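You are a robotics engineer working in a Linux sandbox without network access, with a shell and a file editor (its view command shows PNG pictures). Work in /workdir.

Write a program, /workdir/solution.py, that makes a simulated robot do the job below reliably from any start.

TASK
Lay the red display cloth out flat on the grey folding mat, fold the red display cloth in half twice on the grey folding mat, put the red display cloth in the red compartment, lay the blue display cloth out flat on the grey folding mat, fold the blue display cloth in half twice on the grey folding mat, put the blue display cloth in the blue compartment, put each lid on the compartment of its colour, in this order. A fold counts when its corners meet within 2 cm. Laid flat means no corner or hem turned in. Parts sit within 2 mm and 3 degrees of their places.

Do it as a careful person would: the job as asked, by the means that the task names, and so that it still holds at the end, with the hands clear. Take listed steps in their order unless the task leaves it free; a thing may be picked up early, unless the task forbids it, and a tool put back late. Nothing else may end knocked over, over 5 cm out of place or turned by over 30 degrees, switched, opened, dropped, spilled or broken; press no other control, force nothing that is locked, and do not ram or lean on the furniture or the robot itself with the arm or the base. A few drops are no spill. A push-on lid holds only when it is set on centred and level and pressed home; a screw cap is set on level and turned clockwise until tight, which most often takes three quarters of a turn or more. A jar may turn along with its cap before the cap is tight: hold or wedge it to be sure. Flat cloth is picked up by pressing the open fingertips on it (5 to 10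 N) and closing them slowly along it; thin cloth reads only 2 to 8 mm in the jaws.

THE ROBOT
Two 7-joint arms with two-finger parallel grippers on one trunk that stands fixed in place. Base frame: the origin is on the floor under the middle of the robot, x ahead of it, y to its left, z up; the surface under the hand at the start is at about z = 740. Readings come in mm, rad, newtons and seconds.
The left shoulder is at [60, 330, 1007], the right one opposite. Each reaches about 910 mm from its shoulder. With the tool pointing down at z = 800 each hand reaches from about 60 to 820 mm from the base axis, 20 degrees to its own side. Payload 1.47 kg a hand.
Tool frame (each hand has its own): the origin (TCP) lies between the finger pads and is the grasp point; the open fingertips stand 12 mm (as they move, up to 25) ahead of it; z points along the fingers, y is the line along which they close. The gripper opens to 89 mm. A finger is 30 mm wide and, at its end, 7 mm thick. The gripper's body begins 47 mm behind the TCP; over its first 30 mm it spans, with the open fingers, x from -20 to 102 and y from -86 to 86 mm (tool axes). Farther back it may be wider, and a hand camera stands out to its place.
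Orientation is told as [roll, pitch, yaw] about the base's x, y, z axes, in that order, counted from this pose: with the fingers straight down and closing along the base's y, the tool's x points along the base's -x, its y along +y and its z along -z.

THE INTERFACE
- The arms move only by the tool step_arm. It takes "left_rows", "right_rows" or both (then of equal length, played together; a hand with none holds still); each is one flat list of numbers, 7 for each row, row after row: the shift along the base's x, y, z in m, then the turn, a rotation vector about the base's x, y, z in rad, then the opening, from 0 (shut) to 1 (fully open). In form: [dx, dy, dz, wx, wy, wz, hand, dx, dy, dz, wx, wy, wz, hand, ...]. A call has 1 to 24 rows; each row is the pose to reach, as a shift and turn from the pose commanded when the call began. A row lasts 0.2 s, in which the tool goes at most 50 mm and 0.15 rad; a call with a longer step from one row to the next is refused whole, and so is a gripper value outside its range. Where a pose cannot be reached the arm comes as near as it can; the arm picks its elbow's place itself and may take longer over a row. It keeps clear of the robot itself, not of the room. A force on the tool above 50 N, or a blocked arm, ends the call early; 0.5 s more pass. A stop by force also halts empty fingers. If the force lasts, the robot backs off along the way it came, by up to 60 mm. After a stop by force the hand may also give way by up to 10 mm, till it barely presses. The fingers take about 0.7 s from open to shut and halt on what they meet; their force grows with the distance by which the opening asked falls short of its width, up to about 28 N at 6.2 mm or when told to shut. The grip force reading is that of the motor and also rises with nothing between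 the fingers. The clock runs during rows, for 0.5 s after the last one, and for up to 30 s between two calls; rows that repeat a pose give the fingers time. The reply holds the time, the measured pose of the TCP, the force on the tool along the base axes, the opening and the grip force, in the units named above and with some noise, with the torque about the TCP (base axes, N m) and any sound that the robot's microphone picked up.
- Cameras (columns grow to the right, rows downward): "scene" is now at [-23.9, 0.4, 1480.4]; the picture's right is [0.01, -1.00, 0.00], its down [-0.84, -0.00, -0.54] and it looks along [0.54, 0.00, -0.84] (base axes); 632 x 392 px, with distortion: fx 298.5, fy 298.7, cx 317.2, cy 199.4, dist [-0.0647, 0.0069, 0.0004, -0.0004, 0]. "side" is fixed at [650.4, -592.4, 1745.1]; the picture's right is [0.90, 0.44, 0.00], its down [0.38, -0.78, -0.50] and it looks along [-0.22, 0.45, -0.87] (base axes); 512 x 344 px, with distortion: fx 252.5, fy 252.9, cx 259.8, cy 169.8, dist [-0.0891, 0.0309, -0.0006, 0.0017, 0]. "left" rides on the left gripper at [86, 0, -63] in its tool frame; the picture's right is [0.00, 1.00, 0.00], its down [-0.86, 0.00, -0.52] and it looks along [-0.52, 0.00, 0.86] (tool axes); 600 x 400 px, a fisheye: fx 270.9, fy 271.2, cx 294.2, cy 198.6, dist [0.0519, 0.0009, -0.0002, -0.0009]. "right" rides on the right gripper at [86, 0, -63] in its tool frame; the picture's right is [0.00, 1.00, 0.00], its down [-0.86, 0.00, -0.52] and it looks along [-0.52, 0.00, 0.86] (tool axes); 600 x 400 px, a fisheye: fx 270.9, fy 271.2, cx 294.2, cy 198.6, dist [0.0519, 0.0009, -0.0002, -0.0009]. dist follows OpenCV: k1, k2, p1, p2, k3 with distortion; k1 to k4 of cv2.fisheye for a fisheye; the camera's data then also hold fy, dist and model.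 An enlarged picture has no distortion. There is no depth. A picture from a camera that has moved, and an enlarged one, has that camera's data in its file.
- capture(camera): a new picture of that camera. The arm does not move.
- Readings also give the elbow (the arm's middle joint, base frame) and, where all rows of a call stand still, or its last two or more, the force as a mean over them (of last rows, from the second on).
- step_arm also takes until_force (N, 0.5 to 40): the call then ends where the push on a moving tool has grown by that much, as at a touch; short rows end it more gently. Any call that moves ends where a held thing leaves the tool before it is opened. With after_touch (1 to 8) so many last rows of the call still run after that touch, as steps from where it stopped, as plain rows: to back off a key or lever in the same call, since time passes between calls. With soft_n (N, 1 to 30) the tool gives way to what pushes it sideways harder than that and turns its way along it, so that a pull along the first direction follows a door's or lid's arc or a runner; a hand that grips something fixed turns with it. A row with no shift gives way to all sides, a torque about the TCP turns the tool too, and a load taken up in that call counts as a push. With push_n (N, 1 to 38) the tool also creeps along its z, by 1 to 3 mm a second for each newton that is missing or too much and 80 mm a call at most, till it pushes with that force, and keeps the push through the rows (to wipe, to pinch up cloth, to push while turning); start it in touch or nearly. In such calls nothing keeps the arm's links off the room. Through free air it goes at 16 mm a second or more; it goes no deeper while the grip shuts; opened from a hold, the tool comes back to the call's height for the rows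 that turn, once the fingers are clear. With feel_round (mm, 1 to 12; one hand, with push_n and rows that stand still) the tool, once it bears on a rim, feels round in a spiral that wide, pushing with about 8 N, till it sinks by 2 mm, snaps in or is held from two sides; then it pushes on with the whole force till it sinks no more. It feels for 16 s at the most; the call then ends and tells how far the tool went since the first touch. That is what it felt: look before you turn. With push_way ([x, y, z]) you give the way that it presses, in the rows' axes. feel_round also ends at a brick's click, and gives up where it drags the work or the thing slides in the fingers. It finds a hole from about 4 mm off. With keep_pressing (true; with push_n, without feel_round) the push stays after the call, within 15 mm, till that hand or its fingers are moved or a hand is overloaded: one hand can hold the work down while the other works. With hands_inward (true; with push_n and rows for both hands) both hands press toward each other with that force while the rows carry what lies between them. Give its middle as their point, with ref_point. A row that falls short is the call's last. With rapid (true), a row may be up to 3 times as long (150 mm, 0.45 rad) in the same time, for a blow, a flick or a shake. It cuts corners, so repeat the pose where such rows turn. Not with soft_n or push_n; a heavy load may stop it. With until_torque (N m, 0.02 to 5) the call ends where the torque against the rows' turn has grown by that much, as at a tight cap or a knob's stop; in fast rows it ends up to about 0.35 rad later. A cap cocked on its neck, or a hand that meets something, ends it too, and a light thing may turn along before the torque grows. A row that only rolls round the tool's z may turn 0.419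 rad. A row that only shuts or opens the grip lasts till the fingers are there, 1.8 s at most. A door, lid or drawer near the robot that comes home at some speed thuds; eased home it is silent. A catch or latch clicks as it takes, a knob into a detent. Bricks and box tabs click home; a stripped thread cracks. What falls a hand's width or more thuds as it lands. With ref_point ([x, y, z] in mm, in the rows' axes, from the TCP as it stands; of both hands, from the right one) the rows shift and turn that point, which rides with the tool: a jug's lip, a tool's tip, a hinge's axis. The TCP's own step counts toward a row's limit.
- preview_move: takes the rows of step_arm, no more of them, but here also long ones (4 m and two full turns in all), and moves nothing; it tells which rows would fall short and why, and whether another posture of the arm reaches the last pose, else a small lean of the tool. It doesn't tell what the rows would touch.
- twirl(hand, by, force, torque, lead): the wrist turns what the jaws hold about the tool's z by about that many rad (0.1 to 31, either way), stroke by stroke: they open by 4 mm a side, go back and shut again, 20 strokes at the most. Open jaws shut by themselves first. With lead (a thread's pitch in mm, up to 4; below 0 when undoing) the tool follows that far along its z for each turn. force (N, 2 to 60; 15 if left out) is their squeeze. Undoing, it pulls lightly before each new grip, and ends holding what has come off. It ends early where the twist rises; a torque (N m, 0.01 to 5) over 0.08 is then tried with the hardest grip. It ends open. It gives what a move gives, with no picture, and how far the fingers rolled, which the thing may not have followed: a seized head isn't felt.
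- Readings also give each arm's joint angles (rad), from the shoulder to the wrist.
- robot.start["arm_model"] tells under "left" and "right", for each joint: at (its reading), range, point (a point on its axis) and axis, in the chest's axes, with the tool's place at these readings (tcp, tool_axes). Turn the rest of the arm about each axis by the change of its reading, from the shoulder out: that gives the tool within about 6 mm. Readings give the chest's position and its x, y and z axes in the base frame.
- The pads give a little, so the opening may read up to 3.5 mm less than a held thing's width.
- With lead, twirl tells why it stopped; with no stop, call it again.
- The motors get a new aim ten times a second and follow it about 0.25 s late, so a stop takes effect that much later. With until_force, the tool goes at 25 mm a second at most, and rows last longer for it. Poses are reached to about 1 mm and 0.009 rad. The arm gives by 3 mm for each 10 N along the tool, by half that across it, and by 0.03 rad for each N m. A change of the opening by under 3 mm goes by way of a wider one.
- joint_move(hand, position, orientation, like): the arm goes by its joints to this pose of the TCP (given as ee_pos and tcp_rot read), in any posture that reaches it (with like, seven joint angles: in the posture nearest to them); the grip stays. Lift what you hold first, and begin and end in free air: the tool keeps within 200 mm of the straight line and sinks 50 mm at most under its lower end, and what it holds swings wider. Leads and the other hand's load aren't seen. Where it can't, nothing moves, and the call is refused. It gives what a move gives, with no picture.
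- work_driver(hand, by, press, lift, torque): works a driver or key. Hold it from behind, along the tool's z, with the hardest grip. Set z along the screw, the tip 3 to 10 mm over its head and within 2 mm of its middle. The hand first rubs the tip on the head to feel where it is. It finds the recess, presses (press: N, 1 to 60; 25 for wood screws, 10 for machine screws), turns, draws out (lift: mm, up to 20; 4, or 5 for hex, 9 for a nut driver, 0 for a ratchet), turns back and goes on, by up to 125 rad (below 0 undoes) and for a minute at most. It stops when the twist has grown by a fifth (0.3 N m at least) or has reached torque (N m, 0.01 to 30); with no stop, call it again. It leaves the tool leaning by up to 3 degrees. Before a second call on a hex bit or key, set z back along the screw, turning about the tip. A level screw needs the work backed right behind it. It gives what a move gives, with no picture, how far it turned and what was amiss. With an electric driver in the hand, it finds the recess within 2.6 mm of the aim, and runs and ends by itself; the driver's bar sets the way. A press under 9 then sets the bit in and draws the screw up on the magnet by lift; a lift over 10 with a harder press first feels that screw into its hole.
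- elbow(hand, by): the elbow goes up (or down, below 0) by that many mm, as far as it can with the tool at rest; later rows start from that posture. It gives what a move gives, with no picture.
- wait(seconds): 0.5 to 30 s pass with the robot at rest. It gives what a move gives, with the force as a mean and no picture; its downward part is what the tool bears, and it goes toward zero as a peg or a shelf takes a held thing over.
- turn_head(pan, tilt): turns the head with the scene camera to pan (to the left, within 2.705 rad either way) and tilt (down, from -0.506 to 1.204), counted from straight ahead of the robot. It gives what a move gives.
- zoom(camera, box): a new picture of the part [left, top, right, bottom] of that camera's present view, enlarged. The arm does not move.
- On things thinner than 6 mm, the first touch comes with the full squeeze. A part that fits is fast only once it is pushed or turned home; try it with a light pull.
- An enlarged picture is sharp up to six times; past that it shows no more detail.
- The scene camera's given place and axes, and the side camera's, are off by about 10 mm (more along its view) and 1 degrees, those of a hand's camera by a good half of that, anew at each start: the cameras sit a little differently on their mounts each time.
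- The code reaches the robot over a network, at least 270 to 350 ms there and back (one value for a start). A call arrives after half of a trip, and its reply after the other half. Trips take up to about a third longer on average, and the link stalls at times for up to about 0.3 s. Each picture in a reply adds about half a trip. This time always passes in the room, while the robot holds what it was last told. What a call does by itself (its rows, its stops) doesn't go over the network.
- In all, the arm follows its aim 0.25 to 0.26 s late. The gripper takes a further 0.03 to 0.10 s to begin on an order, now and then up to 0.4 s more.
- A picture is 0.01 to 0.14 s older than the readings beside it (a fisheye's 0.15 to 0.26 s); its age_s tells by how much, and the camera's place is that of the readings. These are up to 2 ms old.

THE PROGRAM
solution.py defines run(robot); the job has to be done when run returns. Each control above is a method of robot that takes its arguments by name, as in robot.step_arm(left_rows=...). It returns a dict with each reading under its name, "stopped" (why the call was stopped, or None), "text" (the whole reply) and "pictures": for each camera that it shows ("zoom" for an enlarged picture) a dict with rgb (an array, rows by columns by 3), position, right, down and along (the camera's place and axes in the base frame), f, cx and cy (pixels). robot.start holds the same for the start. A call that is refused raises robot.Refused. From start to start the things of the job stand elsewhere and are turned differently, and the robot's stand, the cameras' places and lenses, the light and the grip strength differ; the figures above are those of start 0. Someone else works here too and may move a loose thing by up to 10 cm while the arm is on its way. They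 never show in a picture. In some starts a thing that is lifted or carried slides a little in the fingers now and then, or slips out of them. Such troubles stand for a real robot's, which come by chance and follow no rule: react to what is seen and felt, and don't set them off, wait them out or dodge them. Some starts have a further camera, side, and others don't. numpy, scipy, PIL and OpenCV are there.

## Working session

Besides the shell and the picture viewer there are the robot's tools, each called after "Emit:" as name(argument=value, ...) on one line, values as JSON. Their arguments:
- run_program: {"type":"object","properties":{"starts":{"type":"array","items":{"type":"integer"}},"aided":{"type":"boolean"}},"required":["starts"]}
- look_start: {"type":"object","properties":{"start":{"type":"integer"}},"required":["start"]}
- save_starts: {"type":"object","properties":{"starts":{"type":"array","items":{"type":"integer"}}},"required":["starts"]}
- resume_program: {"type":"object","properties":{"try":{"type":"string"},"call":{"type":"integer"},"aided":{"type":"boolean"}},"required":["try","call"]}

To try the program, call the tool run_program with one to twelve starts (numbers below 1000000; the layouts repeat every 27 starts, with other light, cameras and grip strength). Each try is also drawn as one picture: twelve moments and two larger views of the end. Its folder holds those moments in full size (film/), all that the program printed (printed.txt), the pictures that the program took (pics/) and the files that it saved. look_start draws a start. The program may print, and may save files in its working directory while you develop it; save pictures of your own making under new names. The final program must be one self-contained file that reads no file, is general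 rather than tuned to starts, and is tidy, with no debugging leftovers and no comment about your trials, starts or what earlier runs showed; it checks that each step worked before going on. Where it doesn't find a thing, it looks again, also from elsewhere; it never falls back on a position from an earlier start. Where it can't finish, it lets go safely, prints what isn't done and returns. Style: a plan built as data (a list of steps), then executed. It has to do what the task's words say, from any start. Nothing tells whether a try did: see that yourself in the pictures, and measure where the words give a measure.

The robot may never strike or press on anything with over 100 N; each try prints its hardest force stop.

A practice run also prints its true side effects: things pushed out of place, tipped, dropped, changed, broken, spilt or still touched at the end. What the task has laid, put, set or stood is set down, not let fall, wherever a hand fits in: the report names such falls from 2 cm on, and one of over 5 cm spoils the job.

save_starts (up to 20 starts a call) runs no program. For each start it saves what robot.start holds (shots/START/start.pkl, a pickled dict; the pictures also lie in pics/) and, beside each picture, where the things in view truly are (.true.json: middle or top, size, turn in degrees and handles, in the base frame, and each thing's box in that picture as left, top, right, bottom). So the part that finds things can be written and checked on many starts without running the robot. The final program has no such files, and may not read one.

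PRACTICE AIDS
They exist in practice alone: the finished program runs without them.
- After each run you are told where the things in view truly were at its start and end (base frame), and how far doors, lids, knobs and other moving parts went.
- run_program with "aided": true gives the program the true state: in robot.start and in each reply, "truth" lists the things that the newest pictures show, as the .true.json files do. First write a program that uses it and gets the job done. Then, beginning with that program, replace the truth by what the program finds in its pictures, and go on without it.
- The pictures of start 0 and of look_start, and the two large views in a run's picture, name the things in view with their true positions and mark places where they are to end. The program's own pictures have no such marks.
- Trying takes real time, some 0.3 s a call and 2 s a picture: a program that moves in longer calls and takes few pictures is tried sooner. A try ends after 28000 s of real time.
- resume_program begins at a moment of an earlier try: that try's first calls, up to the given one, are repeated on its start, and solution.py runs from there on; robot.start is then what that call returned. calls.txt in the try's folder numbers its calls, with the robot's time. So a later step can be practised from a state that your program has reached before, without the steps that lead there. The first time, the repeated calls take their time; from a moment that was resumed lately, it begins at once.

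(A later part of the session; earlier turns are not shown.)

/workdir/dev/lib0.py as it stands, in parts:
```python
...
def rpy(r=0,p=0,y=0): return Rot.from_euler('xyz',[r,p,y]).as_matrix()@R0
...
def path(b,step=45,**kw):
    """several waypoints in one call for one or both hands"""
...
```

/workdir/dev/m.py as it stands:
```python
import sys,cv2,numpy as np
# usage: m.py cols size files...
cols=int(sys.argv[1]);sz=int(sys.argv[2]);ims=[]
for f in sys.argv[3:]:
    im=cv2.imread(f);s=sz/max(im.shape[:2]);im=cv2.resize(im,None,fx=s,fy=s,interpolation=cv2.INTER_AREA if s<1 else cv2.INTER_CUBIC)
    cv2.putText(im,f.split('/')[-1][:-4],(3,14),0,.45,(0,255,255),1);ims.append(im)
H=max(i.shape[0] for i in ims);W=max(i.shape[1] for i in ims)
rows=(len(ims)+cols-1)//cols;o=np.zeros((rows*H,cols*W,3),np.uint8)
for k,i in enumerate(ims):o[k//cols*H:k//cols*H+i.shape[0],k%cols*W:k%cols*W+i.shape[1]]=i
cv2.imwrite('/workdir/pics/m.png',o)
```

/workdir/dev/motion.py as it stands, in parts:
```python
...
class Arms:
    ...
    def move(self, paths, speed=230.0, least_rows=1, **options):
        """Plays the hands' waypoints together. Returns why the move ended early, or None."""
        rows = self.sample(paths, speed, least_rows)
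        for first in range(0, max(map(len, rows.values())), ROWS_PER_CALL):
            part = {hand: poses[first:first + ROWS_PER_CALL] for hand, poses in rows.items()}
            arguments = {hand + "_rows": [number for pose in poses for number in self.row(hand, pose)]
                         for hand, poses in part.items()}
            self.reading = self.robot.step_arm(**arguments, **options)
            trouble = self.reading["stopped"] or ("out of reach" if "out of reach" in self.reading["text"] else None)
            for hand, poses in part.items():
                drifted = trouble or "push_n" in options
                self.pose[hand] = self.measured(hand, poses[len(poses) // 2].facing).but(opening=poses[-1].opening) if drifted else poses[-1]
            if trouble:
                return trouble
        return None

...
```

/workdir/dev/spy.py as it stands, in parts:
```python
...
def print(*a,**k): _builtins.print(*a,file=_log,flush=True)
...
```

```bash
cd /workdir; grep -v zoom runs/006_start4/log.txt | sed -e 's/ j7 [-0-9.]*//g' -e 's/\.0,/,/g' -e 's/\.0\]/]/g' -e 's/step_arm//' -e 's/, /,/g' -e 's/!! stops so far: 1,the hardest at 50 N$//' | cut -c1-260; python3 dev/m.py 6 300 runs/006_start4/p0*.png
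```

```text
   TRUTH [[551,-58,747],[302,-39,743],[315,202,753],[558,196,745]] 0.94 sides [254. 250. 242. 243.] top 758.0
VARIANT (20,-10,1)
#2   r4 t90.0 | L n20 [553.1,181.4,775.2] F[-0.3,-0.7,0.1] w29.8 g0 | R n20 [547.1,-42.7,774.6] F[0.7,-0.5,0.3] w30.0 g0
#3   r8 t92.5 | L n8 [540.5,181.8,767.7] F[1.1,-0.4,2.9] w1.9 g26 | R n8 [532.5,-41,768] F[1.6,0.8,3.4] w2.1 g27
#4   r11 t93.9 | L n3 [524,181.4,808.3] F[0,-0.9,-0.1] w1.6 g26 | R n3 [516.2,-41.2,808.7] F[-1,1.1,-0.2] w2.1 g27
   TRUTH [[516,-52,793],[301,-40,743],[314,201,753],[524,194,796]] 0.82 sides [246. 221. 242. 214.] top 796.0
#7   r18 t97.0 | L n6 [554.4,180.6,819.3] F[0.6,0.3,0.4] w50.3 g0 | R n6 [546.7,-42.2,818] F[0,0.2,-0.1] w49.4 g0
   TRUTH [[539,-45,759],[301,-40,743],[314,201,753],[561,193,746]] 0.93 sides [239. 239. 242. 247.] top 759.0
VARIANT (30,-8,1)
#9   r20 t99.0 | L n3 [550.4,178.5,775.2] F[-0.1,-0.5,0.2] w38.5 g0 | R n3 [528.9,-27.5,775.3] F[-0.4,-0.3,-0.4] w38.1 g0
#10   r25 t101.8 | L n8 [532.2,180.1,768] F[0.8,-0.2,3.9] w2.0 g5 | R n8 [510.4,-26.4,767.8] F[0,-0.2,3.6] w3.5 g28
#11   r28 t103.4 | L n3 [516,182.2,808.9] F[0.3,-0.1,0.7] w2.0 g4 | R n3 [495.8,-25.2,808.1] F[0.3,0.2,0.1] w3.5 g28
   TRUTH [[494,-38,799],[301,-40,743],[314,202,752],[517,193,800]] 0.77 sides [232. 201. 243. 209.] top 800.0
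#14   r36 t106.5 | L n6 [546.3,180.1,818.4] F[0.1,-0.1,0] w50.1 g0 | R n6 [525.6,-27.6,818.2] F[0.3,0.2,-0.4] w50.0 g0
   TRUTH [[533,-44,758],[301,-40,743],[314,202,752],[559,193,746]] 0.9 sides [239. 233. 243. 245.] top 758.0
VARIANT (12,-10,1)
#16   r38 t108.5 | L n3 [559.3,178.3,775.6] F[0.3,0,0.6] w22.5 g0 | R n3 [535,-29.2,774] F[-0.1,0.3,0.5] w22.1 g0
#17   r43 t111.0 | L n8 [548.2,179.3,768.4] F[2.3,0.1,3.2] w1.4 g28 | R n8 [523.7,-26.8,768] F[0.8,-0.3,3.1] w3.2 g4
#18   r48 t112.4 | L n3 [532.1,181.4,809.1] F[0.4,-0.6,0.4] w1.4 g28 | R n3 [507.6,-26.4,808.4] F[0,-0.1,0.6] w3.2 g4
   TRUTH [[506,-39,799],[301,-40,743],[314,202,752],[533,194,794]] 0.84 sides [235. 213. 243. 223.] top 799.0
#21   r55 t115.5 | L n6 [562.3,178.1,818.3] F[-0.5,0,-0.7] w50.3 g0 | R n6 [538.1,-29.4,818.5] F[-0.4,-0.1,0.9] w50.2 g0
   TRUTH [[541,-41,761],[301,-40,743],[314,202,752],[560,196,749]] 0.92 sides [238. 241. 243. 246.] top 761.0
VARIANT (22,-4,0)
#23   r58 t117.5 | L n3 [551.1,181.6,774.3] F[0,0.6,0.5] w26.6 g0 | R n3 [533.1,-24.7,776.3] F[0.3,0.8,0.3] w25.8 g0
#24   r65 t119.9 | L n8 [564.7,180.1,767.9] F[-1.3,-0.1,4] w1.6 g28 | R n8 [546.1,-25,768] F[-2.7,1,3.2] w2.4 g22
#25   r70 t121.4 | L n3 [549,182,807.5] F[0.5,0,-0.1] w1.4 g28 | R n3 [531.2,-24.2,807.7] F[-0.1,-0.6,-0.4] w2.4 g22
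   TRUTH [[530,-34,794],[315,-44,743],[324,206,749],[550,196,795]] 0.88 sides [231. 221. 250. 231.] top 796.0
#28   r78 t124.5 | L n6 [579.9,180.1,818.8] F[-0.1,-0.5,-0.1] w50.3 g0 | R n6 [561.9,-28,817.6] F[-0.5,0.9,-0.5] w50.0 g0
   TRUTH [[554,-44,757],[315,-44,743],[324,206,749],[576,197,750]] 0.95 sides [242. 239. 250. 252.] top 757.0
VARIANT (42,4,1)
#30   r80 t126.4 | L n3 [553.9,184.1,775] F[0.6,0.4,0.3] w38.5 g0 | R n3 [533.1,-26.6,774.1] F[0.4,0.4,-0.8] w38.0 g0
#31   r85 t128.9 | L n8 [535.4,185.5,768.2] F[1.4,-0.6,1.5] w0.0 g0 | R n8 [515,-24.3,768.8] F[1.2,-1.3,2.9] w2.5 g4
#32   r88 t130.5 | L n3 [519.4,186.8,807.8] F[0,-0.5,-0.3] w0.0 g0 | R n3 [498.7,-23.1,808.7] F[0,-0.2,0.1] w2.5 g3
   TRUTH [[506,-52,782],[314,-43,743],[323,205,750],[557,188,746]] 0.84 sides [248. 196. 248. 235.] top 789.0
#35   r94 t133.6 | L n6 [549.4,184.2,817.5] F[-0.8,-0.4,0.5] w50.2 g0 | R n6 [528.5,-25.5,818.6] F[0.5,0.1,-0.8] w49.9 g0
   TRUTH [[551,-56,750],[314,-43,743],[323,205,750],[559,193,746]] 0.9 sides [249. 237. 248. 236.] top 760.0
#37   r96 t135.7 | L n3 [554.7,178.6,775.3] F[0.3,0,0.9] w30.2 g0 | R n3 [547,-40.9,774.5] F[-0.3,0.5,-0.9] w29.9 g0
#38   r101 t138.2 | L n8 [541.8,177.7,768.1] F[1.1,-0.3,3.1] w1.5 g28 | R n8 [533.3,-39.7,767.9] F[0.3,-0.1,2.6] w2.7 g28
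#39   r109 t141.6 | L n13 [342.5,189,778.8] F[-0.5,0.1,0.4] w1.5 g27 | R n13 [332.8,-27.5,779.1] F[0,-0.4,-0.2] w2.7 g28
   TRUTH [[332,-37,770],[312,-43,743],[322,205,750],[342,201,764]] 0.47 sides [238.  34. 248.  25.] top 770.0
#42   r118 t145.3 | L n8 [342.5,388.9,899.8] F[0,-0.1,0] w49.7 g0 | R n8 [332.6,-229.5,900.5] F[0,0.1,-0.5] w50.3 g0
   TRUTH [[307,-37,753],[311,-43,743],[322,205,746],[329,206,751]] 0.48 sides [244.  12. 248.   9.] top 766.0
#44   r121 t149.5 | L n14 [385.8,198.7,774.7] F[0.4,0.2,-0.4] w36.8 g0
#45   r125 t151.6 | L n8 [387.8,197.5,768.6] F[0,-1.1,0.5] w22.4 g0 !! stops so far: 1,the hardest at 50 N / stopped in row 7 (left hand): the force on the tool passed its limit at 50 N (the readings are from after the stop); the commanded pose is now the meas
#46   r135 t154.8 | L n12 [371.3,-18.1,780.3] F[1,0.9,2.9] w2.9 g28 
   TRUTH [[310,-37,743],[311,-41,743],[309,-13,761],[321,-23,785]] 0.24 sides [46.  4. 33. 29.] top 785.0
#48   r142 t158.4 | L n11 [369.9,332.8,900.8] F[0,0.3,-0.3] w50.4 g0 
   TRUTH [[309,-37,743],[311,-41,743],[305,-20,759],[311,-49,750]] 0.26 sides [14.  4. 27. 31.] top 767.0
#50   r145 t162.6 | R n14 [367.5,-38.6,776] F[-0.4,0.3,-0.1] w42.5 g0 
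#51   r152 t165.2 | R n8 [370.2,-16.3,770.3] F[0,-2.5,9.1] w6.6 g9 
#52   r162 t167.6 | R n8 [373.3,43.2,939.9] F[0.5,0,-0.6] w5.0 g4 
   TRUTH [[335,28,919],[361,0,885],[309,54,922],[330,26,930]] 0.1 sides [12. 51. 84. 36.] top 943.0
   TRUTH [[335,27,918],[361,-1,885],[309,54,922],[330,25,930]] 0.1 sides [13. 50. 84. 37.] top 943.0
#55   r178 t173.3 | R n19 [358.9,-157.1,901.1] F[-0.6,-0.2,0.3] w49.7 g0 
   TRUTH [[319,-37,743],[314,-26,743],[303,-20,755],[314,-47,743]] 0.26 sides [11. 12. 17. 32.] top 766.0
```

View /workdir/pics/m.png

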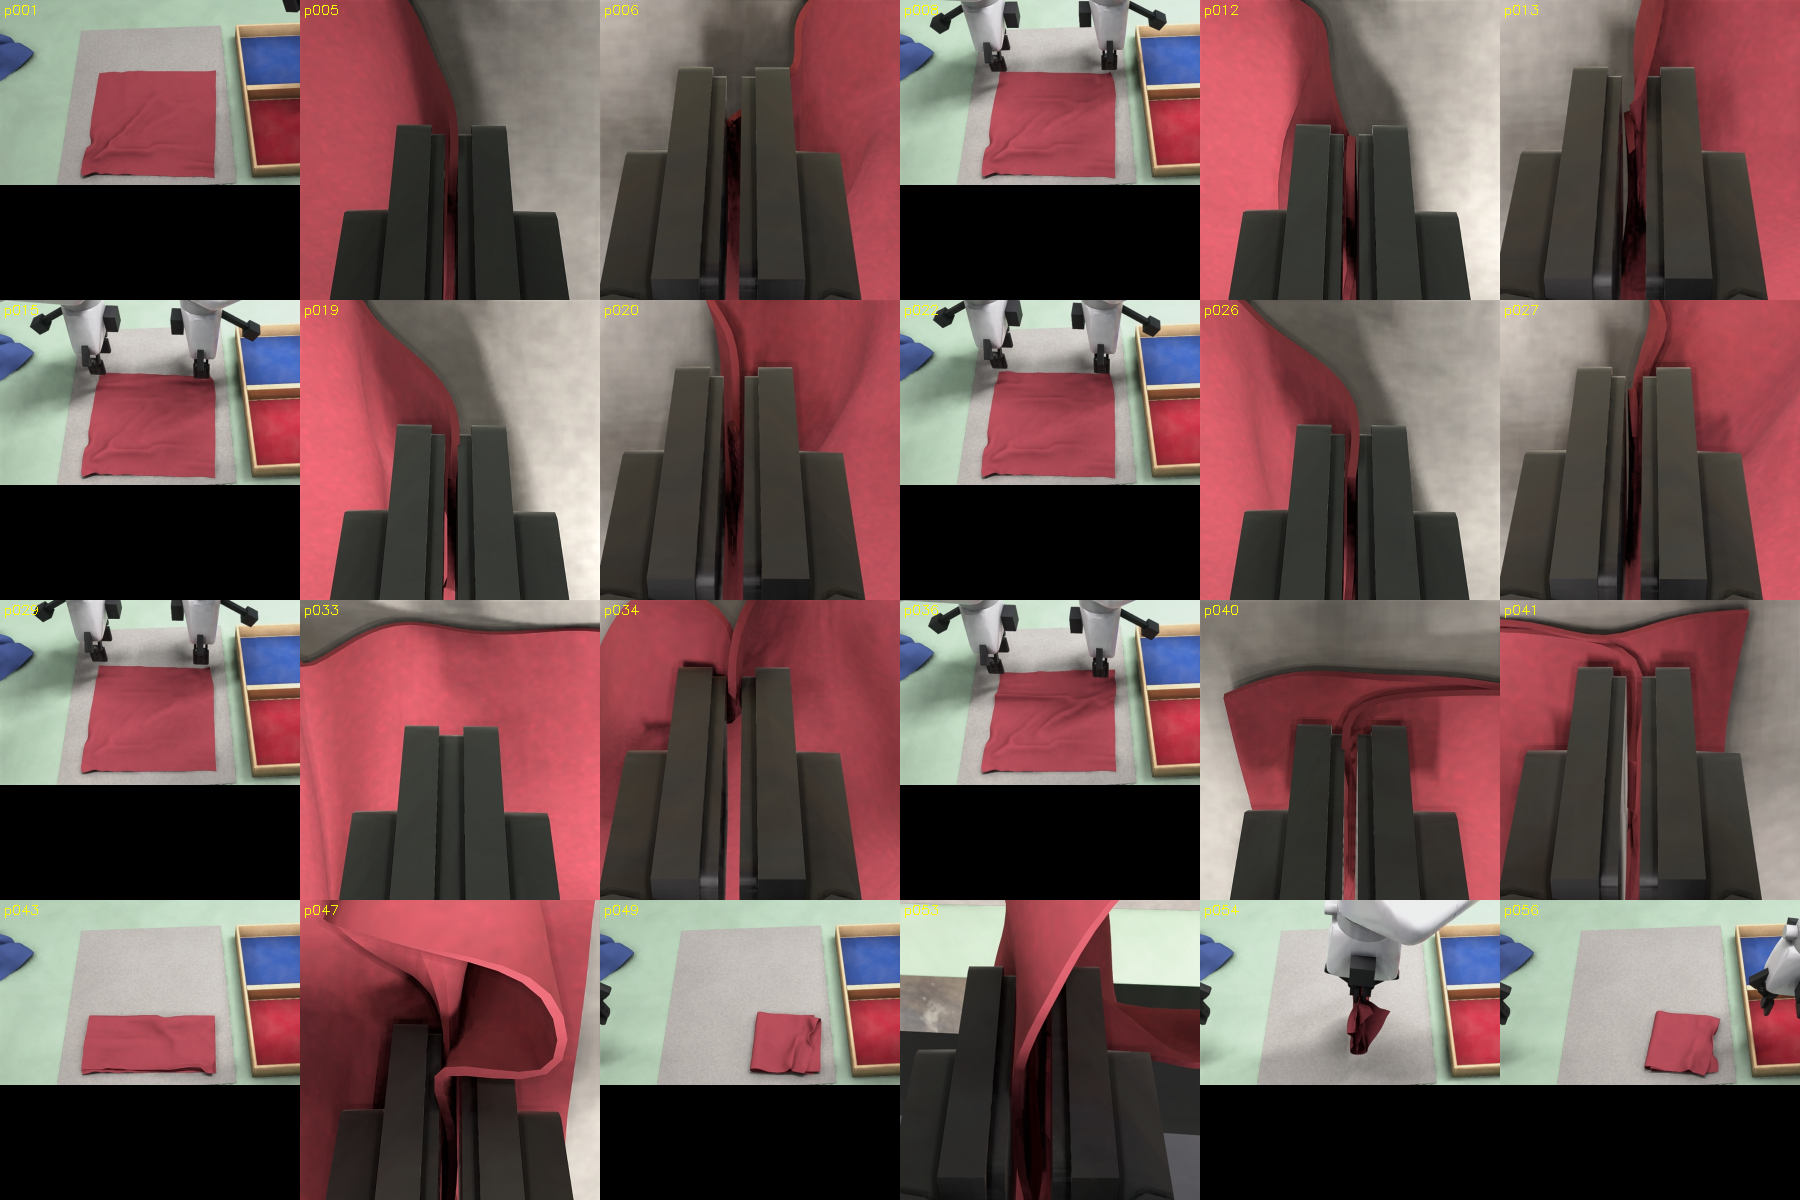

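```bash
cd /workdir && python3 - <<'E'
import pickle,numpy as np,sys,glob,cv2,json
sys.path.insert(0,'dev')
from lib0 import rpy
for f in sorted(glob.glob('runs/006_start4/p*.pkl'))[::2]:
    o=pickle.load(open(f,'rb'));h=o['cam']
    if h=='scene':continue
    R=rpy(*o['reading'][h+'_tcp_rot']);p=o['pic'];d=p['position']-o['reading'][h+'_ee_pos']-R@[86,0,-63]
    print(h,o['reading'][h+'_tcp_rot'],'base',d.round(1),'tool',(R.T@d).round(1),(R.T@p['along']).round(4))
# colours
def proj(p,P):
    M=np.array([p['right'],p['down'],p['along']]);v=M@(np.array(P)-p['position']);r=np.hypot(*v[:2])
    if p['model']=='fisheye': th=np.arctan2(r,v[2]);u=v[:2]/r*th*(1+p['dist'][0]*th*th)
    else: u=v[:2]/v[2];u=u*(1+p['dist'][0]*(u@u))
    return (u*p['f']+[p['cx'],p['cy']]).round().astype(int)
res={}
for s in range(40):
    T={}
    for f in glob.glob(f'shots/{s}/pics/*.true.json'):
        for t in json.load(open(f))['things']: T[t['name']]=t
    d=pickle.load(open(f'shots/{s}/start.pkl','rb'))
    P={n:np.array(t.get('centre',t.get('top')))+([35,35,0] if 'lid' in n else 0) for n,t in T.items() if n!='cloth box'}
    P['table']=P['grey folding mat']+[260,0,0]
    for c in('scene','left','right'):
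        p=d['pictures'][c]
        for n,q in P.items():
            x,y=proj(p,q)
            if 10<x<590 and 10<y<250+(c=='scene')*100:
                v=np.median(p['rgb'][y-2:y+3,x-2:x+3].reshape(-1,3),0)+1;res.setdefault(n,[]).append([np.log(v[0]/v[1]),np.log(v[2]/v[1]),np.log(v[1]/np.sqrt(v[0]*v[2])),v.max()])
for n,v in res.items(): print(n,len(v),np.percentile(v,[10,50,90],axis=0).T.round(2).tolist())
E
```

```text
right [0.058, -0.001, 1.543] base [ 0.6 -0.9 -0.3] tool [ 0.9 -0.7  0.3] [-5.174e-01 -7.000e-04  8.557e-01]
left [-0.044, -0.002, -1.656] base [ 0.4 -0.8  1.1] tool [-0.7  0.4 -1.2] [-5.166e-01 -1.000e-04  8.563e-01]
right [0.052, 0.002, 1.464] base [ 0.5 -0.6  0. ] tool [ 0.5 -0.6 -0. ] [-5.168e-01  3.000e-04  8.561e-01]
left [-0.049, 0.0, -1.648] base [ 0.5 -0.6  1.6] tool [-0.6  0.5 -1.6] [-0.5179  0.0013  0.8555]
right [0.058, -0.003, 1.478] base [ 0.4 -1.1 -0.5] tool [ 1.1 -0.5  0.5] [-5.163e-01 -8.000e-04  8.563e-01]
left [-0.046, -0.003, -1.597] base [ 0.4 -0.4  1. ] tool [-0.4  0.4 -1. ] [-0.5177  0.001   0.8555]
red display cloth 107 [[0.81, 0.88, 0.98], [0.06, 0.11, 0.17], [-0.56, -0.49, -0.46], [81.6, 117.0, 154.8]]
grey folding mat 120 [[-0.01, 0.03, 0.07], [-0.1, -0.06, -0.02], [-0.0, 0.02, 0.03], [156.9, 184.0, 212.0]]
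red compartment 109 [[1.15, 1.24, 1.32], [0.15, 0.22, 0.27], [-0.79, -0.72, -0.66], [154.0, 178.0, 205.4]]
blue display cloth 91 [[-0.28, -0.22, -0.15], [0.39, 0.46, 0.52], [-0.14, -0.12, -0.1], [79.0, 121.0, 153.0]]
blue compartment 100 [[-0.45, -0.38, -0.31], [0.5, 0.56, 0.61], [-0.11, -0.09, -0.07], [135.6, 164.5, 191.0]]
red box lid 60 [[0.21, 1.17, 1.25], [0.01, 0.2, 0.26], [-0.74, -0.69, -0.11], [126.9, 175.0, 207.1]]
blue box lid 89 [[-0.43, -0.36, -0.3], [0.51, 0.56, 0.62], [-0.12, -0.1, -0.08], [138.8, 163.0, 192.4]]
table 46 [[-0.19, -0.14, -0.11], [-0.2, -0.16, -0.11], [0.13, 0.15, 0.17], [184.0, 202.5, 223.5]]
```

```bash
cd /workdir; ls; ls dev runs; cat dev/motion.py
```

```text
dev
dump.py
mont.py
pics
runs
shots
solution.py
start0
dev:
aim.py
exp1.py
exp2.py
lib0.py
m.py
motion.py
sheet.py
spy.py

runs:
003_start0
004_start0
004_start1
004_start4
005_start0
005_start1
005_start14
005_start19
005_start2
005_start3
005_start4
005_start5
005_start6
005_start7
005_start8
005_start9
006_start4
import numpy as np
import cv2
from scipy.optimize import least_squares
from scipy.spatial.transform import Rotation

HANDS = ("left", "right")
SIDE = {"left": 1.0, "right": -1.0}
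FULL_OPENING = 89.0
ROW_TIME = 0.2
ROW_TURN = 0.14
ROWS_PER_CALL = 24
WRIST_BEHIND, WRIST_ASIDE, WRIST_REACH = 247.0, 76.0, 634.0


class Setback(Exception):
    """A step did not work out."""


def unit(v):
    v = np.asarray(v, float)
    return v / max(np.linalg.norm(v), 1e-9)


def heading(v):
    return float(np.arctan2(v[1], v[0]))


def towards(angle):
    return np.array([np.cos(angle), np.sin(angle)])


def across(v):
    return np.array([-v[1], v[0]])


def wrap(angle, period=2 * np.pi):
    return (angle + period / 2) % period - period / 2


class Pose:
    """A tool pose. facing is the bearing of the camera's side of the hand, counted on without wrapping;
    lean is the way the fingers point off the vertical, its length the angle."""

    def __init__(self, xy, z, facing, lean=(0.0, 0.0), opening=0.0):
        self.xy, self.z, self.facing = np.array(xy, float), float(z), float(facing)
        self.lean, self.opening = np.array(lean, float), float(opening)

    def but(self, **changes):
        return Pose(**{**vars(self), **changes})

    def blend(self, other, t):
        return Pose(**{name: value + t * (getattr(other, name) - value) for name, value in vars(self).items()})

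    @property
    def position(self):
        return np.array([*self.xy, self.z])

    @property
    def rotation(self):
        return Rotation.from_rotvec([self.lean[1], -self.lean[0], 0]) * Rotation.from_euler("xz", [np.pi, self.facing])


class Arms:
    """Moves the two hands along waypoints and keeps track of what they were told."""

    def __init__(self, robot):
        self.robot = robot
        self.reading = robot.start
        chest = np.array(robot.start["chest position"])
        self.shoulder = {hand: chest + robot.start["arm_model"][hand]["point"][0] for hand in HANDS}
        self.pose = {}
        for hand in HANDS:
            roll = SIDE[hand] * self.reading[hand + "_joint angles"][6]
            self.pose[hand] = self.measured(hand, self.bearing(hand, self.reading[hand + "_ee_pos"][:2]) + roll)

    def bearing(self, hand, xy):
        return heading(xy - self.shoulder[hand][:2])

    def width(self, hand):
        return self.reading[hand + "_grip_width"]

    def force(self, hand):
        return np.array(self.reading[hand + "_ft_force"])

    def tool_frame(self, hand):
        turn = Rotation.from_euler("xyz", self.reading[hand + "_tcp_rot"]) * Rotation.from_euler("y", np.pi)
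        return np.array(self.reading[hand + "_ee_pos"], float), turn

    def measured(self, hand, near_facing=None):
        position, turn = self.tool_frame(hand)
        fingers = turn.apply([0, 0, 1])
        lean = unit(fingers[:2]) * np.arccos(np.clip(-fingers[2], -1, 1))
        facing = heading((Rotation.from_rotvec([-lean[1], lean[0], 0]) * turn).apply([1, 0, 0]))
        near = self.pose[hand].facing if near_facing is None else near_facing
        return Pose(position[:2], position[2], near + wrap(facing - near), lean, self.width(hand))

    def stretch(self, hand, pose):
        """How far the wrist would be beyond its comfortable reach, in mm."""
        fingers = pose.rotation.apply([0, 0, 1])
        arm = pose.position - WRIST_BEHIND * fingers - self.shoulder[hand]
        along = arm @ fingers
        return np.hypot(along, np.linalg.norm(arm - along * fingers) - WRIST_ASIDE) - WRIST_REACH

    def reachable(self, hand, pose):
        """The pose, leaning outward as much as the arm needs to get there."""
        outward = towards(self.bearing(hand, pose.xy))
        for _ in range(60):
            if self.stretch(hand, pose) <= 0:
                return pose
            pose = pose.but(lean=pose.lean + 0.02 * outward)
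        raise Setback(f"the {hand} hand cannot reach {np.round(pose.position)}")

    def facing_for(self, hand, xy, facing, period=np.pi, near=None):
        """Of the facings that are alike up to the period, the nearest one that the wrist can take."""
        near = self.pose[hand].facing if near is None else near
        options = facing + period * np.arange(-8, 9)
        options = options[np.abs(options - self.bearing(hand, xy)) <= max(2.5, period / 2)]
        return float(options[np.argmin(np.abs(options - near))])

    def sample(self, paths, speed, least_rows):
        rows = {hand: [] for hand in paths}
        last = {hand: self.pose[hand] for hand in paths}
        for index in range(max(map(len, paths.values()))):
            goal = {hand: self.reachable(hand, path[min(index, len(path) - 1)]) for hand, path in paths.items()}
            count = least_rows
            for hand in paths:
                a, b = last[hand], goal[hand]
                turn = np.hypot(b.facing - a.facing, np.linalg.norm(b.lean - a.lean))
                count = max(count, np.linalg.norm(b.position - a.position) / (speed * ROW_TIME), turn / ROW_TURN)
            for count in int(np.ceil(count)) + np.array([0, 1, 2, 4, 8]):
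                leg = {hand: [last[hand]] + [self.reachable(hand, last[hand].blend(goal[hand], (k + 1) / count))
                                             for k in range(count)] for hand in paths}
                if all((b.rotation * a.rotation.inv()).magnitude() < 0.149
                       for poses in leg.values() for a, b in zip(poses, poses[1:])):
                    break
            for hand in paths:
                rows[hand] += leg[hand][1:]
            last = goal
        return rows

    def move(self, paths, speed=230.0, least_rows=1, **options):
        """Plays the hands' waypoints together. Returns why the move ended early, or None."""
        rows = self.sample(paths, speed, least_rows)
        for first in range(0, max(map(len, rows.values())), ROWS_PER_CALL):
            part = {hand: poses[first:first + ROWS_PER_CALL] for hand, poses in rows.items()}
            arguments = {hand + "_rows": [number for pose in poses for number in self.row(hand, pose)]
                         for hand, poses in part.items()}
            self.reading = self.robot.step_arm(**arguments, **options)
            trouble = self.reading["stopped"] or ("out of reach" if "out of reach" in self.reading["text"] else None)
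            for hand, poses in part.items():
                drifted = trouble or "push_n" in options
                self.pose[hand] = self.measured(hand, poses[len(poses) // 2].facing).but(opening=poses[-1].opening) if drifted else poses[-1]
            if trouble:
                return trouble
        return None

    def row(self, hand, pose):
        start = self.pose[hand]
        shift = (pose.position - start.position) / 1000
        turn = (pose.rotation * start.rotation.inv()).as_rotvec()
        return [*map(float, shift), *map(float, turn), float(np.clip(pose.opening / FULL_OPENING, 0, 1))]
```

```bash
cd /workdir; cat dev/spy.py dev/aim.py dev/exp1.py dev/exp2.py dev/m.py dev/sheet.py
```

```text
# ---------------- development harness ----------------
import time as _time, pickle as _pickle, os as _os, json as _json
cv2.setNumThreads(1)
import signal as _signal, threading as _threading, builtins as _builtins
class Watchdog(BaseException): pass
def _alarm(*a): raise Watchdog()
_log=open('log.txt','w')
def print(*a,**k): _builtins.print(*a,file=_log,flush=True)
class Spy:
    def __init__(s,robot,limit=900):
        _signal.signal(_signal.SIGALRM,_alarm);_signal.alarm(limit)
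        t=_threading.Timer(limit+60,lambda:_os._exit(3));t.daemon=True;t.start()
        s._r=robot;s.start=robot.start;s.Refused=robot.Refused;s.n=0;s.truth={};s.t0=_time.time();s.last=robot.start;s._truth(robot.start)
        try: s.id=int(_os.getcwd().split('start')[-1].split('_')[0])
        except Exception: s.id=0
    def _truth(s,o):
        t=o.get('truth',[])
        if isinstance(t,dict): t=t['things']
        for x in t: s.truth[x['name']]=x
        return t
    def __getattr__(s,name):
        def f(**k):
            t=_time.time();o=getattr(s._r,name)(**k);s.n+=1
            opts={a:b for a,b in k.items() if not a.endswith('_rows')}
            line='#%d %s %s r%.0f t%s'%(s.n,name,opts or '',_time.time()-s.t0,o.get('time_s',''))
            if 'left_ee_pos' in o:
                s.last=o
                for h in('left','right'):
                    if h+'_rows' in k or k.get('hand')==h: line+=' | %s n%d %s F%s w%.1f g%.0f j7 %.1f'%(h[0].upper(),len(k.get(h+'_rows',[]))//7,o[h+'_ee_pos'],o[h+'_ft_force'],o[h+'_grip_width'],o[h+'_grasp_force'],o[h+'_joint angles'][6])
                ex=[l for l in o['text'].split('\n') if not l.startswith(('left_','right_','chest','head','time_s','left joints','right joints'))]
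                if ex: line+=' !! '+' / '.join(ex)
            print(line.replace(', ',','),flush=True)
            if o.get('pictures'):
                tr=s._truth(o)
                for c,p in o['pictures'].items():
                    cv2.imwrite('p%03d.png'%s.n,p['rgb'][:,:,::-1])
                    _pickle.dump(dict(pic={a:b for a,b in p.items() if a!='rgb'},cam=k.get('camera'),truth=tr,reading={a:b for a,b in s.last.items() if a not in('pictures','truth','text')}),open('p%03d.pkl'%s.n,'wb'))
            return o
        return f
def aim(r,A,cam,P,half):
    p=r.start['pictures'][cam];M=np.array([p['right'],p['down'],p['along']]);pos=p['position']
    if cam in HANDS:
        t,R=A.tool_frame(cam);pos=t+R.apply([86,0,-63]);M=R.apply([[0,1,0],[-.857,0,-.516],[-.516,0,.857]])
    v=M@(np.array(P)-pos);rr=np.hypot(v[0],v[1])
    if p['model']=='fisheye': th=np.arctan2(rr,v[2]);u=v[:2]/rr*th*(1+p['dist'][0]*th*th)
    else: u=v[:2]/v[2];u=u*(1+p['dist'][0]*(u@u))
    x,y=u*p['f']+[p['cx'],p['cy']];H,W=p['rgb'].shape[:2];half=half*p['f']/np.linalg.norm(v)
    x=np.clip(x,10,W-10);y=np.clip(y,10,H-10)
    return r.zoom(camera=cam,box=[int(max(0,x-half)),int(max(0,y-half)),int(min(W,x+half)),int(min(H,y+half))])
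def aim(r,A,cam,P,half):
    p=r.start['pictures'][cam];M=np.array([p['right'],p['down'],p['along']]);pos=p['position']
    if cam in HANDS:
        t,R=A.tool_frame(cam);pos=t+R.apply([86,0,-63]);M=R.apply([[0,1,0],[-.857,0,-.516],[-.516,0,.857]])
    v=M@(np.array(P)-pos);rr=np.hypot(v[0],v[1])
    if p['model']=='fisheye': th=np.arctan2(rr,v[2]);u=v[:2]/rr*th*(1+p['dist'][0]*th*th)
    else: u=v[:2]/v[2];u=u*(1+p['dist'][0]*(u@u))
    x,y=u*p['f']+[p['cx'],p['cy']];H,W=p['rgb'].shape[:2];half=half*p['f']/np.linalg.norm(v)
    x=np.clip(x,10,W-10);y=np.clip(y,10,H-10)
    return r.zoom(camera=cam,box=[int(max(0,x-half)),int(max(0,y-half)),int(min(W,x+half)),int(min(H,y+half))])
ZT=769.
def run(robot):
    r=Spy(robot);A=Arms(r);mat=np.array(r.truth['grey folding mat']['top']);m=mat[:2]
    N='red display cloth'
    def oc():
        t=r.truth[N];c=np.array(t['own_corners']);print('   TRUTH',c.tolist(),t['lies_open'],'sides',np.round(np.linalg.norm(c-np.roll(c,1,0),axis=1)),'top',t['top_z']);return c,np.array(t['centre'])
    park={h:Pose([380,SIDE[h]*420+m[1]],1000,0,opening=45) for h in HANDS}
    def pinch(ps,mode):
        A.move({h:[p.but(z=max(850,A.pose[h].z-100)),p.but(z=ZT+8)] for h,p in ps.items()})
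        if mode==0:
            A.move({h:[p.but(z=p.z-2.5)] for h,p in ps.items()},speed=25)
            A.move({h:[p.but(z=p.z-2.5+.6,xy=p.xy+[1.5,0],opening=0)] for h,p in ps.items()},least_rows=7)
        else:
            A.move({h:[p.but(z=p.z-2.5)] for h,p in ps.items()},speed=25)
            A.move({h:[p.but(z=p.z-2.5,opening=0)] for h,p in ps.items()})
        A.move({h:[A.pose[h],A.pose[h].but(z=ZT+25)] for h,p in ps.items()},speed=80)
        ok={h:A.width(h)>.6 for h in ps};print('   PINCH',mode,ok);return all(ok.values())
    mode=r.id%2
    A.move({h:[park[h]] for h in HANDS})
    for k in range(4):
        aim(r,A,'scene',r.truth[N]['centre'],150);c,cen=oc()
        a=c[np.argsort(-np.linalg.norm((c-cen)[:,:2],axis=1))[k//2]];u=unit((a-cen)[:2]);g=a[:2]-u*20
        if pinch({'left':Pose(g,ZT-2,A.facing_for('left',g,heading(u)),opening=45)},mode):break
    x0=m[0]-90;P=A.pose['left']
    A.move({'left':[P.but(z=1150),P.but(xy=[x0,m[1]-150],z=1150),P.but(xy=[x0,m[1]-130],z=1080),P.but(xy=[x0,m[1]+210],z=800)]})
    for k in range(3):
        aim(r,A,'scene',[x0,m[1],742],200);c,cen=oc()
        i=np.argmin(np.linalg.norm(c[:,:2]-A.pose['left'].xy,axis=1));ax=unit((c[(i+2)%4]-c[i])[:2])
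        b=max((c[(i+1)%4],c[(i+3)%4]),key=lambda q:abs(across(ax)@(q-cen)[:2])+2*q[2])
        u=unit(unit((b-cen)[:2])+unit((b-c[i])[:2]));g=b[:2]-u*18
        if pinch({'right':Pose(g,ZT,A.facing_for('right',g,heading(u),near=-.8),opening=45)},mode):break
    def stretch_lay(d0):
        L,R=A.pose['left'],A.pose['right'];yc=m[1]-np.clip(m[1],-15,15)
        def both(x,z,d,**k): return {h:A.pose[h].but(xy=[x,yc+SIDE[h]*d/2],z=z,lean=(0,0),facing=f[h],**k) for h in HANDS}
        rot=wrap(np.pi/2-heading(L.xy-R.xy));f={h:A.pose[h].facing+rot for h in HANDS}
        def mv(ws,**k): return A.move({h:[w[h] for w in ws] for h in HANDS},**k)
        mv([{h:A.pose[h].but(z=900) for h in HANDS},both(min(m[0],520),1070,d0)])
        mv([both(min(m[0],520),1070,380)],until_force=3,speed=60)
        d=np.linalg.norm(A.pose['left'].xy-A.pose['right'].xy);print('   SPAN',d);d-=8
        aim(r,A,'scene',[min(m[0],520),yc,920],200);oc()
        xe=m[0]-160
        mv([both(xe+330,1050,d),both(xe+300,980,d),both(xe+60,800,d),both(xe,ZT+6,d)],speed=200)
        mv([both(xe,ZT+6,d,opening=40),both(xe-10,ZT+60,d+30,opening=40),{h:park[h].but(facing=f[h],z=900,xy=[m[0]-50,m[1]+SIDE[h]*330]) for h in HANDS}])
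        aim(r,A,'scene',mat,200);return oc()
    c,cen=stretch_lay(150)
    for rep in range(2):
        i=max(range(4),key=lambda i:abs(unit((c[i]-c[i-1])[:2])[1])*200+(c[i][0]+c[i-1][0])/2*(.3)+np.linalg.norm(c[i]-c[i-1]))
        pr=sorted([c[i][:2],c[i-1][:2]],key=lambda q:-q[1]);e=unit(pr[0]-pr[1]);n=across(e);n*=np.sign(n@(cen[:2]-pr[0]))
        kind=(r.id//2)%3;ps={}
        for h,q in zip(HANDS,pr):
            s=SIDE[h]
            if kind==0: g=q-s*e*14+n*28;fa=heading(s*e)
            elif kind==1: g=q-s*e*28+n*12;fa=heading(n)
            else: g=q-s*e*17+n*17;fa=heading(s*e-n)
            ps[h]=Pose(g,ZT,A.facing_for(h,g,fa,near=heading(e)-np.pi/2+s*.7),opening=40)
        print('   KIND',kind,[p.xy for p in ps.values()])
        if not pinch(ps,mode):
            A.move({h:[A.pose[h].but(z=ZT+6),A.pose[h].but(z=ZT+6,opening=40),A.pose[h].but(z=850,opening=40),park[h]] for h in HANDS})
            aim(r,A,'scene',mat,200);c,cen=oc();continue
        c,cen=stretch_lay(170)
ZT=768.5
def run(robot):
    r=Spy(robot,800);A=Arms(r);N='red display cloth'
    def oc():
        t=r.truth[N];c=np.array(t['own_corners']);print('   TRUTH',c.tolist(),t['lies_open'],'sides',np.round(np.linalg.norm(c-np.roll(c,1,0),axis=1)),'top',t['top_z']);return c
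    def close(h): r.zoom(camera=h,box=[244,200,344,300])
    def scene(): r.zoom(camera='scene',box=[197,127,342,272]);return oc()
    def pinch(sp,inner,outer,stay,tilt=.05):
        # sp: hand->(hem point, inward normal, facing hint)
        ps={};pe={}
        for h,(q,n,fh) in sp.items():
            f=A.facing_for(h,q,heading(n)+np.pi/2,near=fh)
            ps[h]=Pose(q+n*((inner+outer)/2-26*tilt),ZT,f,n*tilt,inner-outer)
            pe[h]=ps[h].but(xy=q+n*(inner*stay+outer*(1-stay)-26*tilt),opening=0,z=ZT-2.5)
        A.move({h:[p.but(z=830),p.but(z=ZT+6)] for h,p in ps.items()})
        A.move({h:[ps[h].but(z=ZT-2.5),pe[h]] for h in ps},least_rows=4)
        return pe
    c=scene()
    def far(c):
        e=unit((c[3]-c[0])[:2]);n=across(e)
        return {'left':(c[3][:2]-e*14,n,1.57),'right':(c[0][:2]+e*14,n,-1.57)},n
    for V in [(20,-10,1),(30,-8,1),(12,-10,1),(22,-4,0),(42,4,1)]:
        print('VARIANT',V)
        sp,n=far(c);pe=pinch(sp,*V)
        A.move({h:[p.but(z=ZT+40,xy=p.xy+n*15)] for h,p in pe.items()},speed=100)
        close('left');close('right');oc()
        A.move({h:[p.but(z=ZT+3),p.but(z=ZT+3,opening=50,xy=p.xy-n*15),p.but(z=ZT+50,opening=50,xy=p.xy-n*15)] for h,p in pe.items()},speed=100)
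        c=scene()
    sp,n=far(c);pe=pinch(sp,20,-10,1)
    e=unit((c[2]-c[1])[:2]);tg={'left':c[2][:2]-e*14-n*20,'right':c[1][:2]+e*14-n*20}
    A.move({h:[p.but(xy=p.xy+(tg[h]-p.xy)*t,z=ZT+z) for t,z in((.08,30),(.3,75),(.55,90),(.8,55),(1,10))] for h,p in pe.items()},speed=150)
    close('left');close('right');oc()
    A.move({h:[p.but(opening=50,xy=p.xy+n*15),p.but(z=ZT+100,opening=50,xy=p.xy+n*15),p.but(z=900,opening=50,xy=p.xy+[0,SIDE[h]*200])] for h,p in A.pose.items()})
    c=scene()
    q=(c[2]+c[3])[:2]/2-n*60;q2=(c[0]+c[1])[:2]/2-n*60;n2=unit(q2-q)
    p=pinch({'left':(q,n2,0)},24,-12,1,.1)['left'];tg=q2-n2*24
    A.move({'left':[p.but(xy=p.xy+(tg-p.xy)*t,z=ZT+z) for t,z in((.08,30),(.3,75),(.55,90),(.8,55),(1,12))]},speed=150)
    close('left');oc();p=A.pose['left']
    A.move({'left':[p.but(opening=50,xy=p.xy+n2*15),p.but(z=ZT+100,opening=50,xy=p.xy+n2*15),p.but(z=900,opening=50,xy=p.xy+[0,350])]})
    c=scene()
    p=pinch({'right':(q2,-n2,0)},28,-14,1,.15)['right']
    A.move({'right':[p.but(z=ZT+170,xy=p.xy-n2*60)]},speed=120)
    close('right');oc();scene();p=A.pose['right']
    A.move({'right':[p.but(z=ZT+110,xy=p.xy-n2*40),p.but(z=ZT+10,xy=p.xy+n2*70),p.but(z=ZT+10,xy=p.xy+n2*85,opening=50),p.but(z=900,xy=p.xy+n2*200,opening=50)]},speed=120)
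    scene()
import sys,cv2,numpy as np
# usage: m.py cols size files...
cols=int(sys.argv[1]);sz=int(sys.argv[2]);ims=[]
for f in sys.argv[3:]:
    im=cv2.imread(f);s=sz/max(im.shape[:2]);im=cv2.resize(im,None,fx=s,fy=s,interpolation=cv2.INTER_AREA if s<1 else cv2.INTER_CUBIC)
    cv2.putText(im,f.split('/')[-1][:-4],(3,14),0,.45,(0,255,255),1);ims.append(im)
H=max(i.shape[0] for i in ims);W=max(i.shape[1] for i in ims)
rows=(len(ims)+cols-1)//cols;o=np.zeros((rows*H,cols*W,3),np.uint8)
for k,i in enumerate(ims):o[k//cols*H:k//cols*H+i.shape[0],k%cols*W:k%cols*W+i.shape[1]]=i
cv2.imwrite('/workdir/pics/m.png',o)
import sys,glob,pickle,cv2,numpy as np
# sheet.py size maxcols dirs...
sz=int(sys.argv[1]);mc=int(sys.argv[2]);rows=[]
for d in sys.argv[3:]:
    row=[]
    for f in sorted(glob.glob(d+'/p*.pkl'))[:mc]:
        o=pickle.load(open(f,'rb'));im=cv2.imread(f[:-3]+'png');p=o['pic'];M=np.array([p['right'],p['down'],p['along']])
        for t in o['truth']:
            for c in t.get('own_corners',[]):
                v=M@(np.array(c)-p['position']);u=v[:2]/v[2]*p['f']+[p['cx'],p['cy']];cv2.circle(im,(int(u[0]),int(u[1])),3,(0,255,255),-1)
        H,W=im.shape[:2];im=im[:,(W-H)//2:(W+H)//2];im=cv2.resize(im,(sz,sz),interpolation=cv2.INTER_AREA)
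        cv2.putText(im,d.split('start')[-1]+':'+f[-7:-4],(3,14),0,.45,(0,0,0),1);row.append(im)
    rows.append(np.hstack(row+[np.zeros((sz,sz,3),np.uint8)]*(mc-len(row))))
cv2.imwrite('/workdir/pics/m.png',np.vstack(rows))
```

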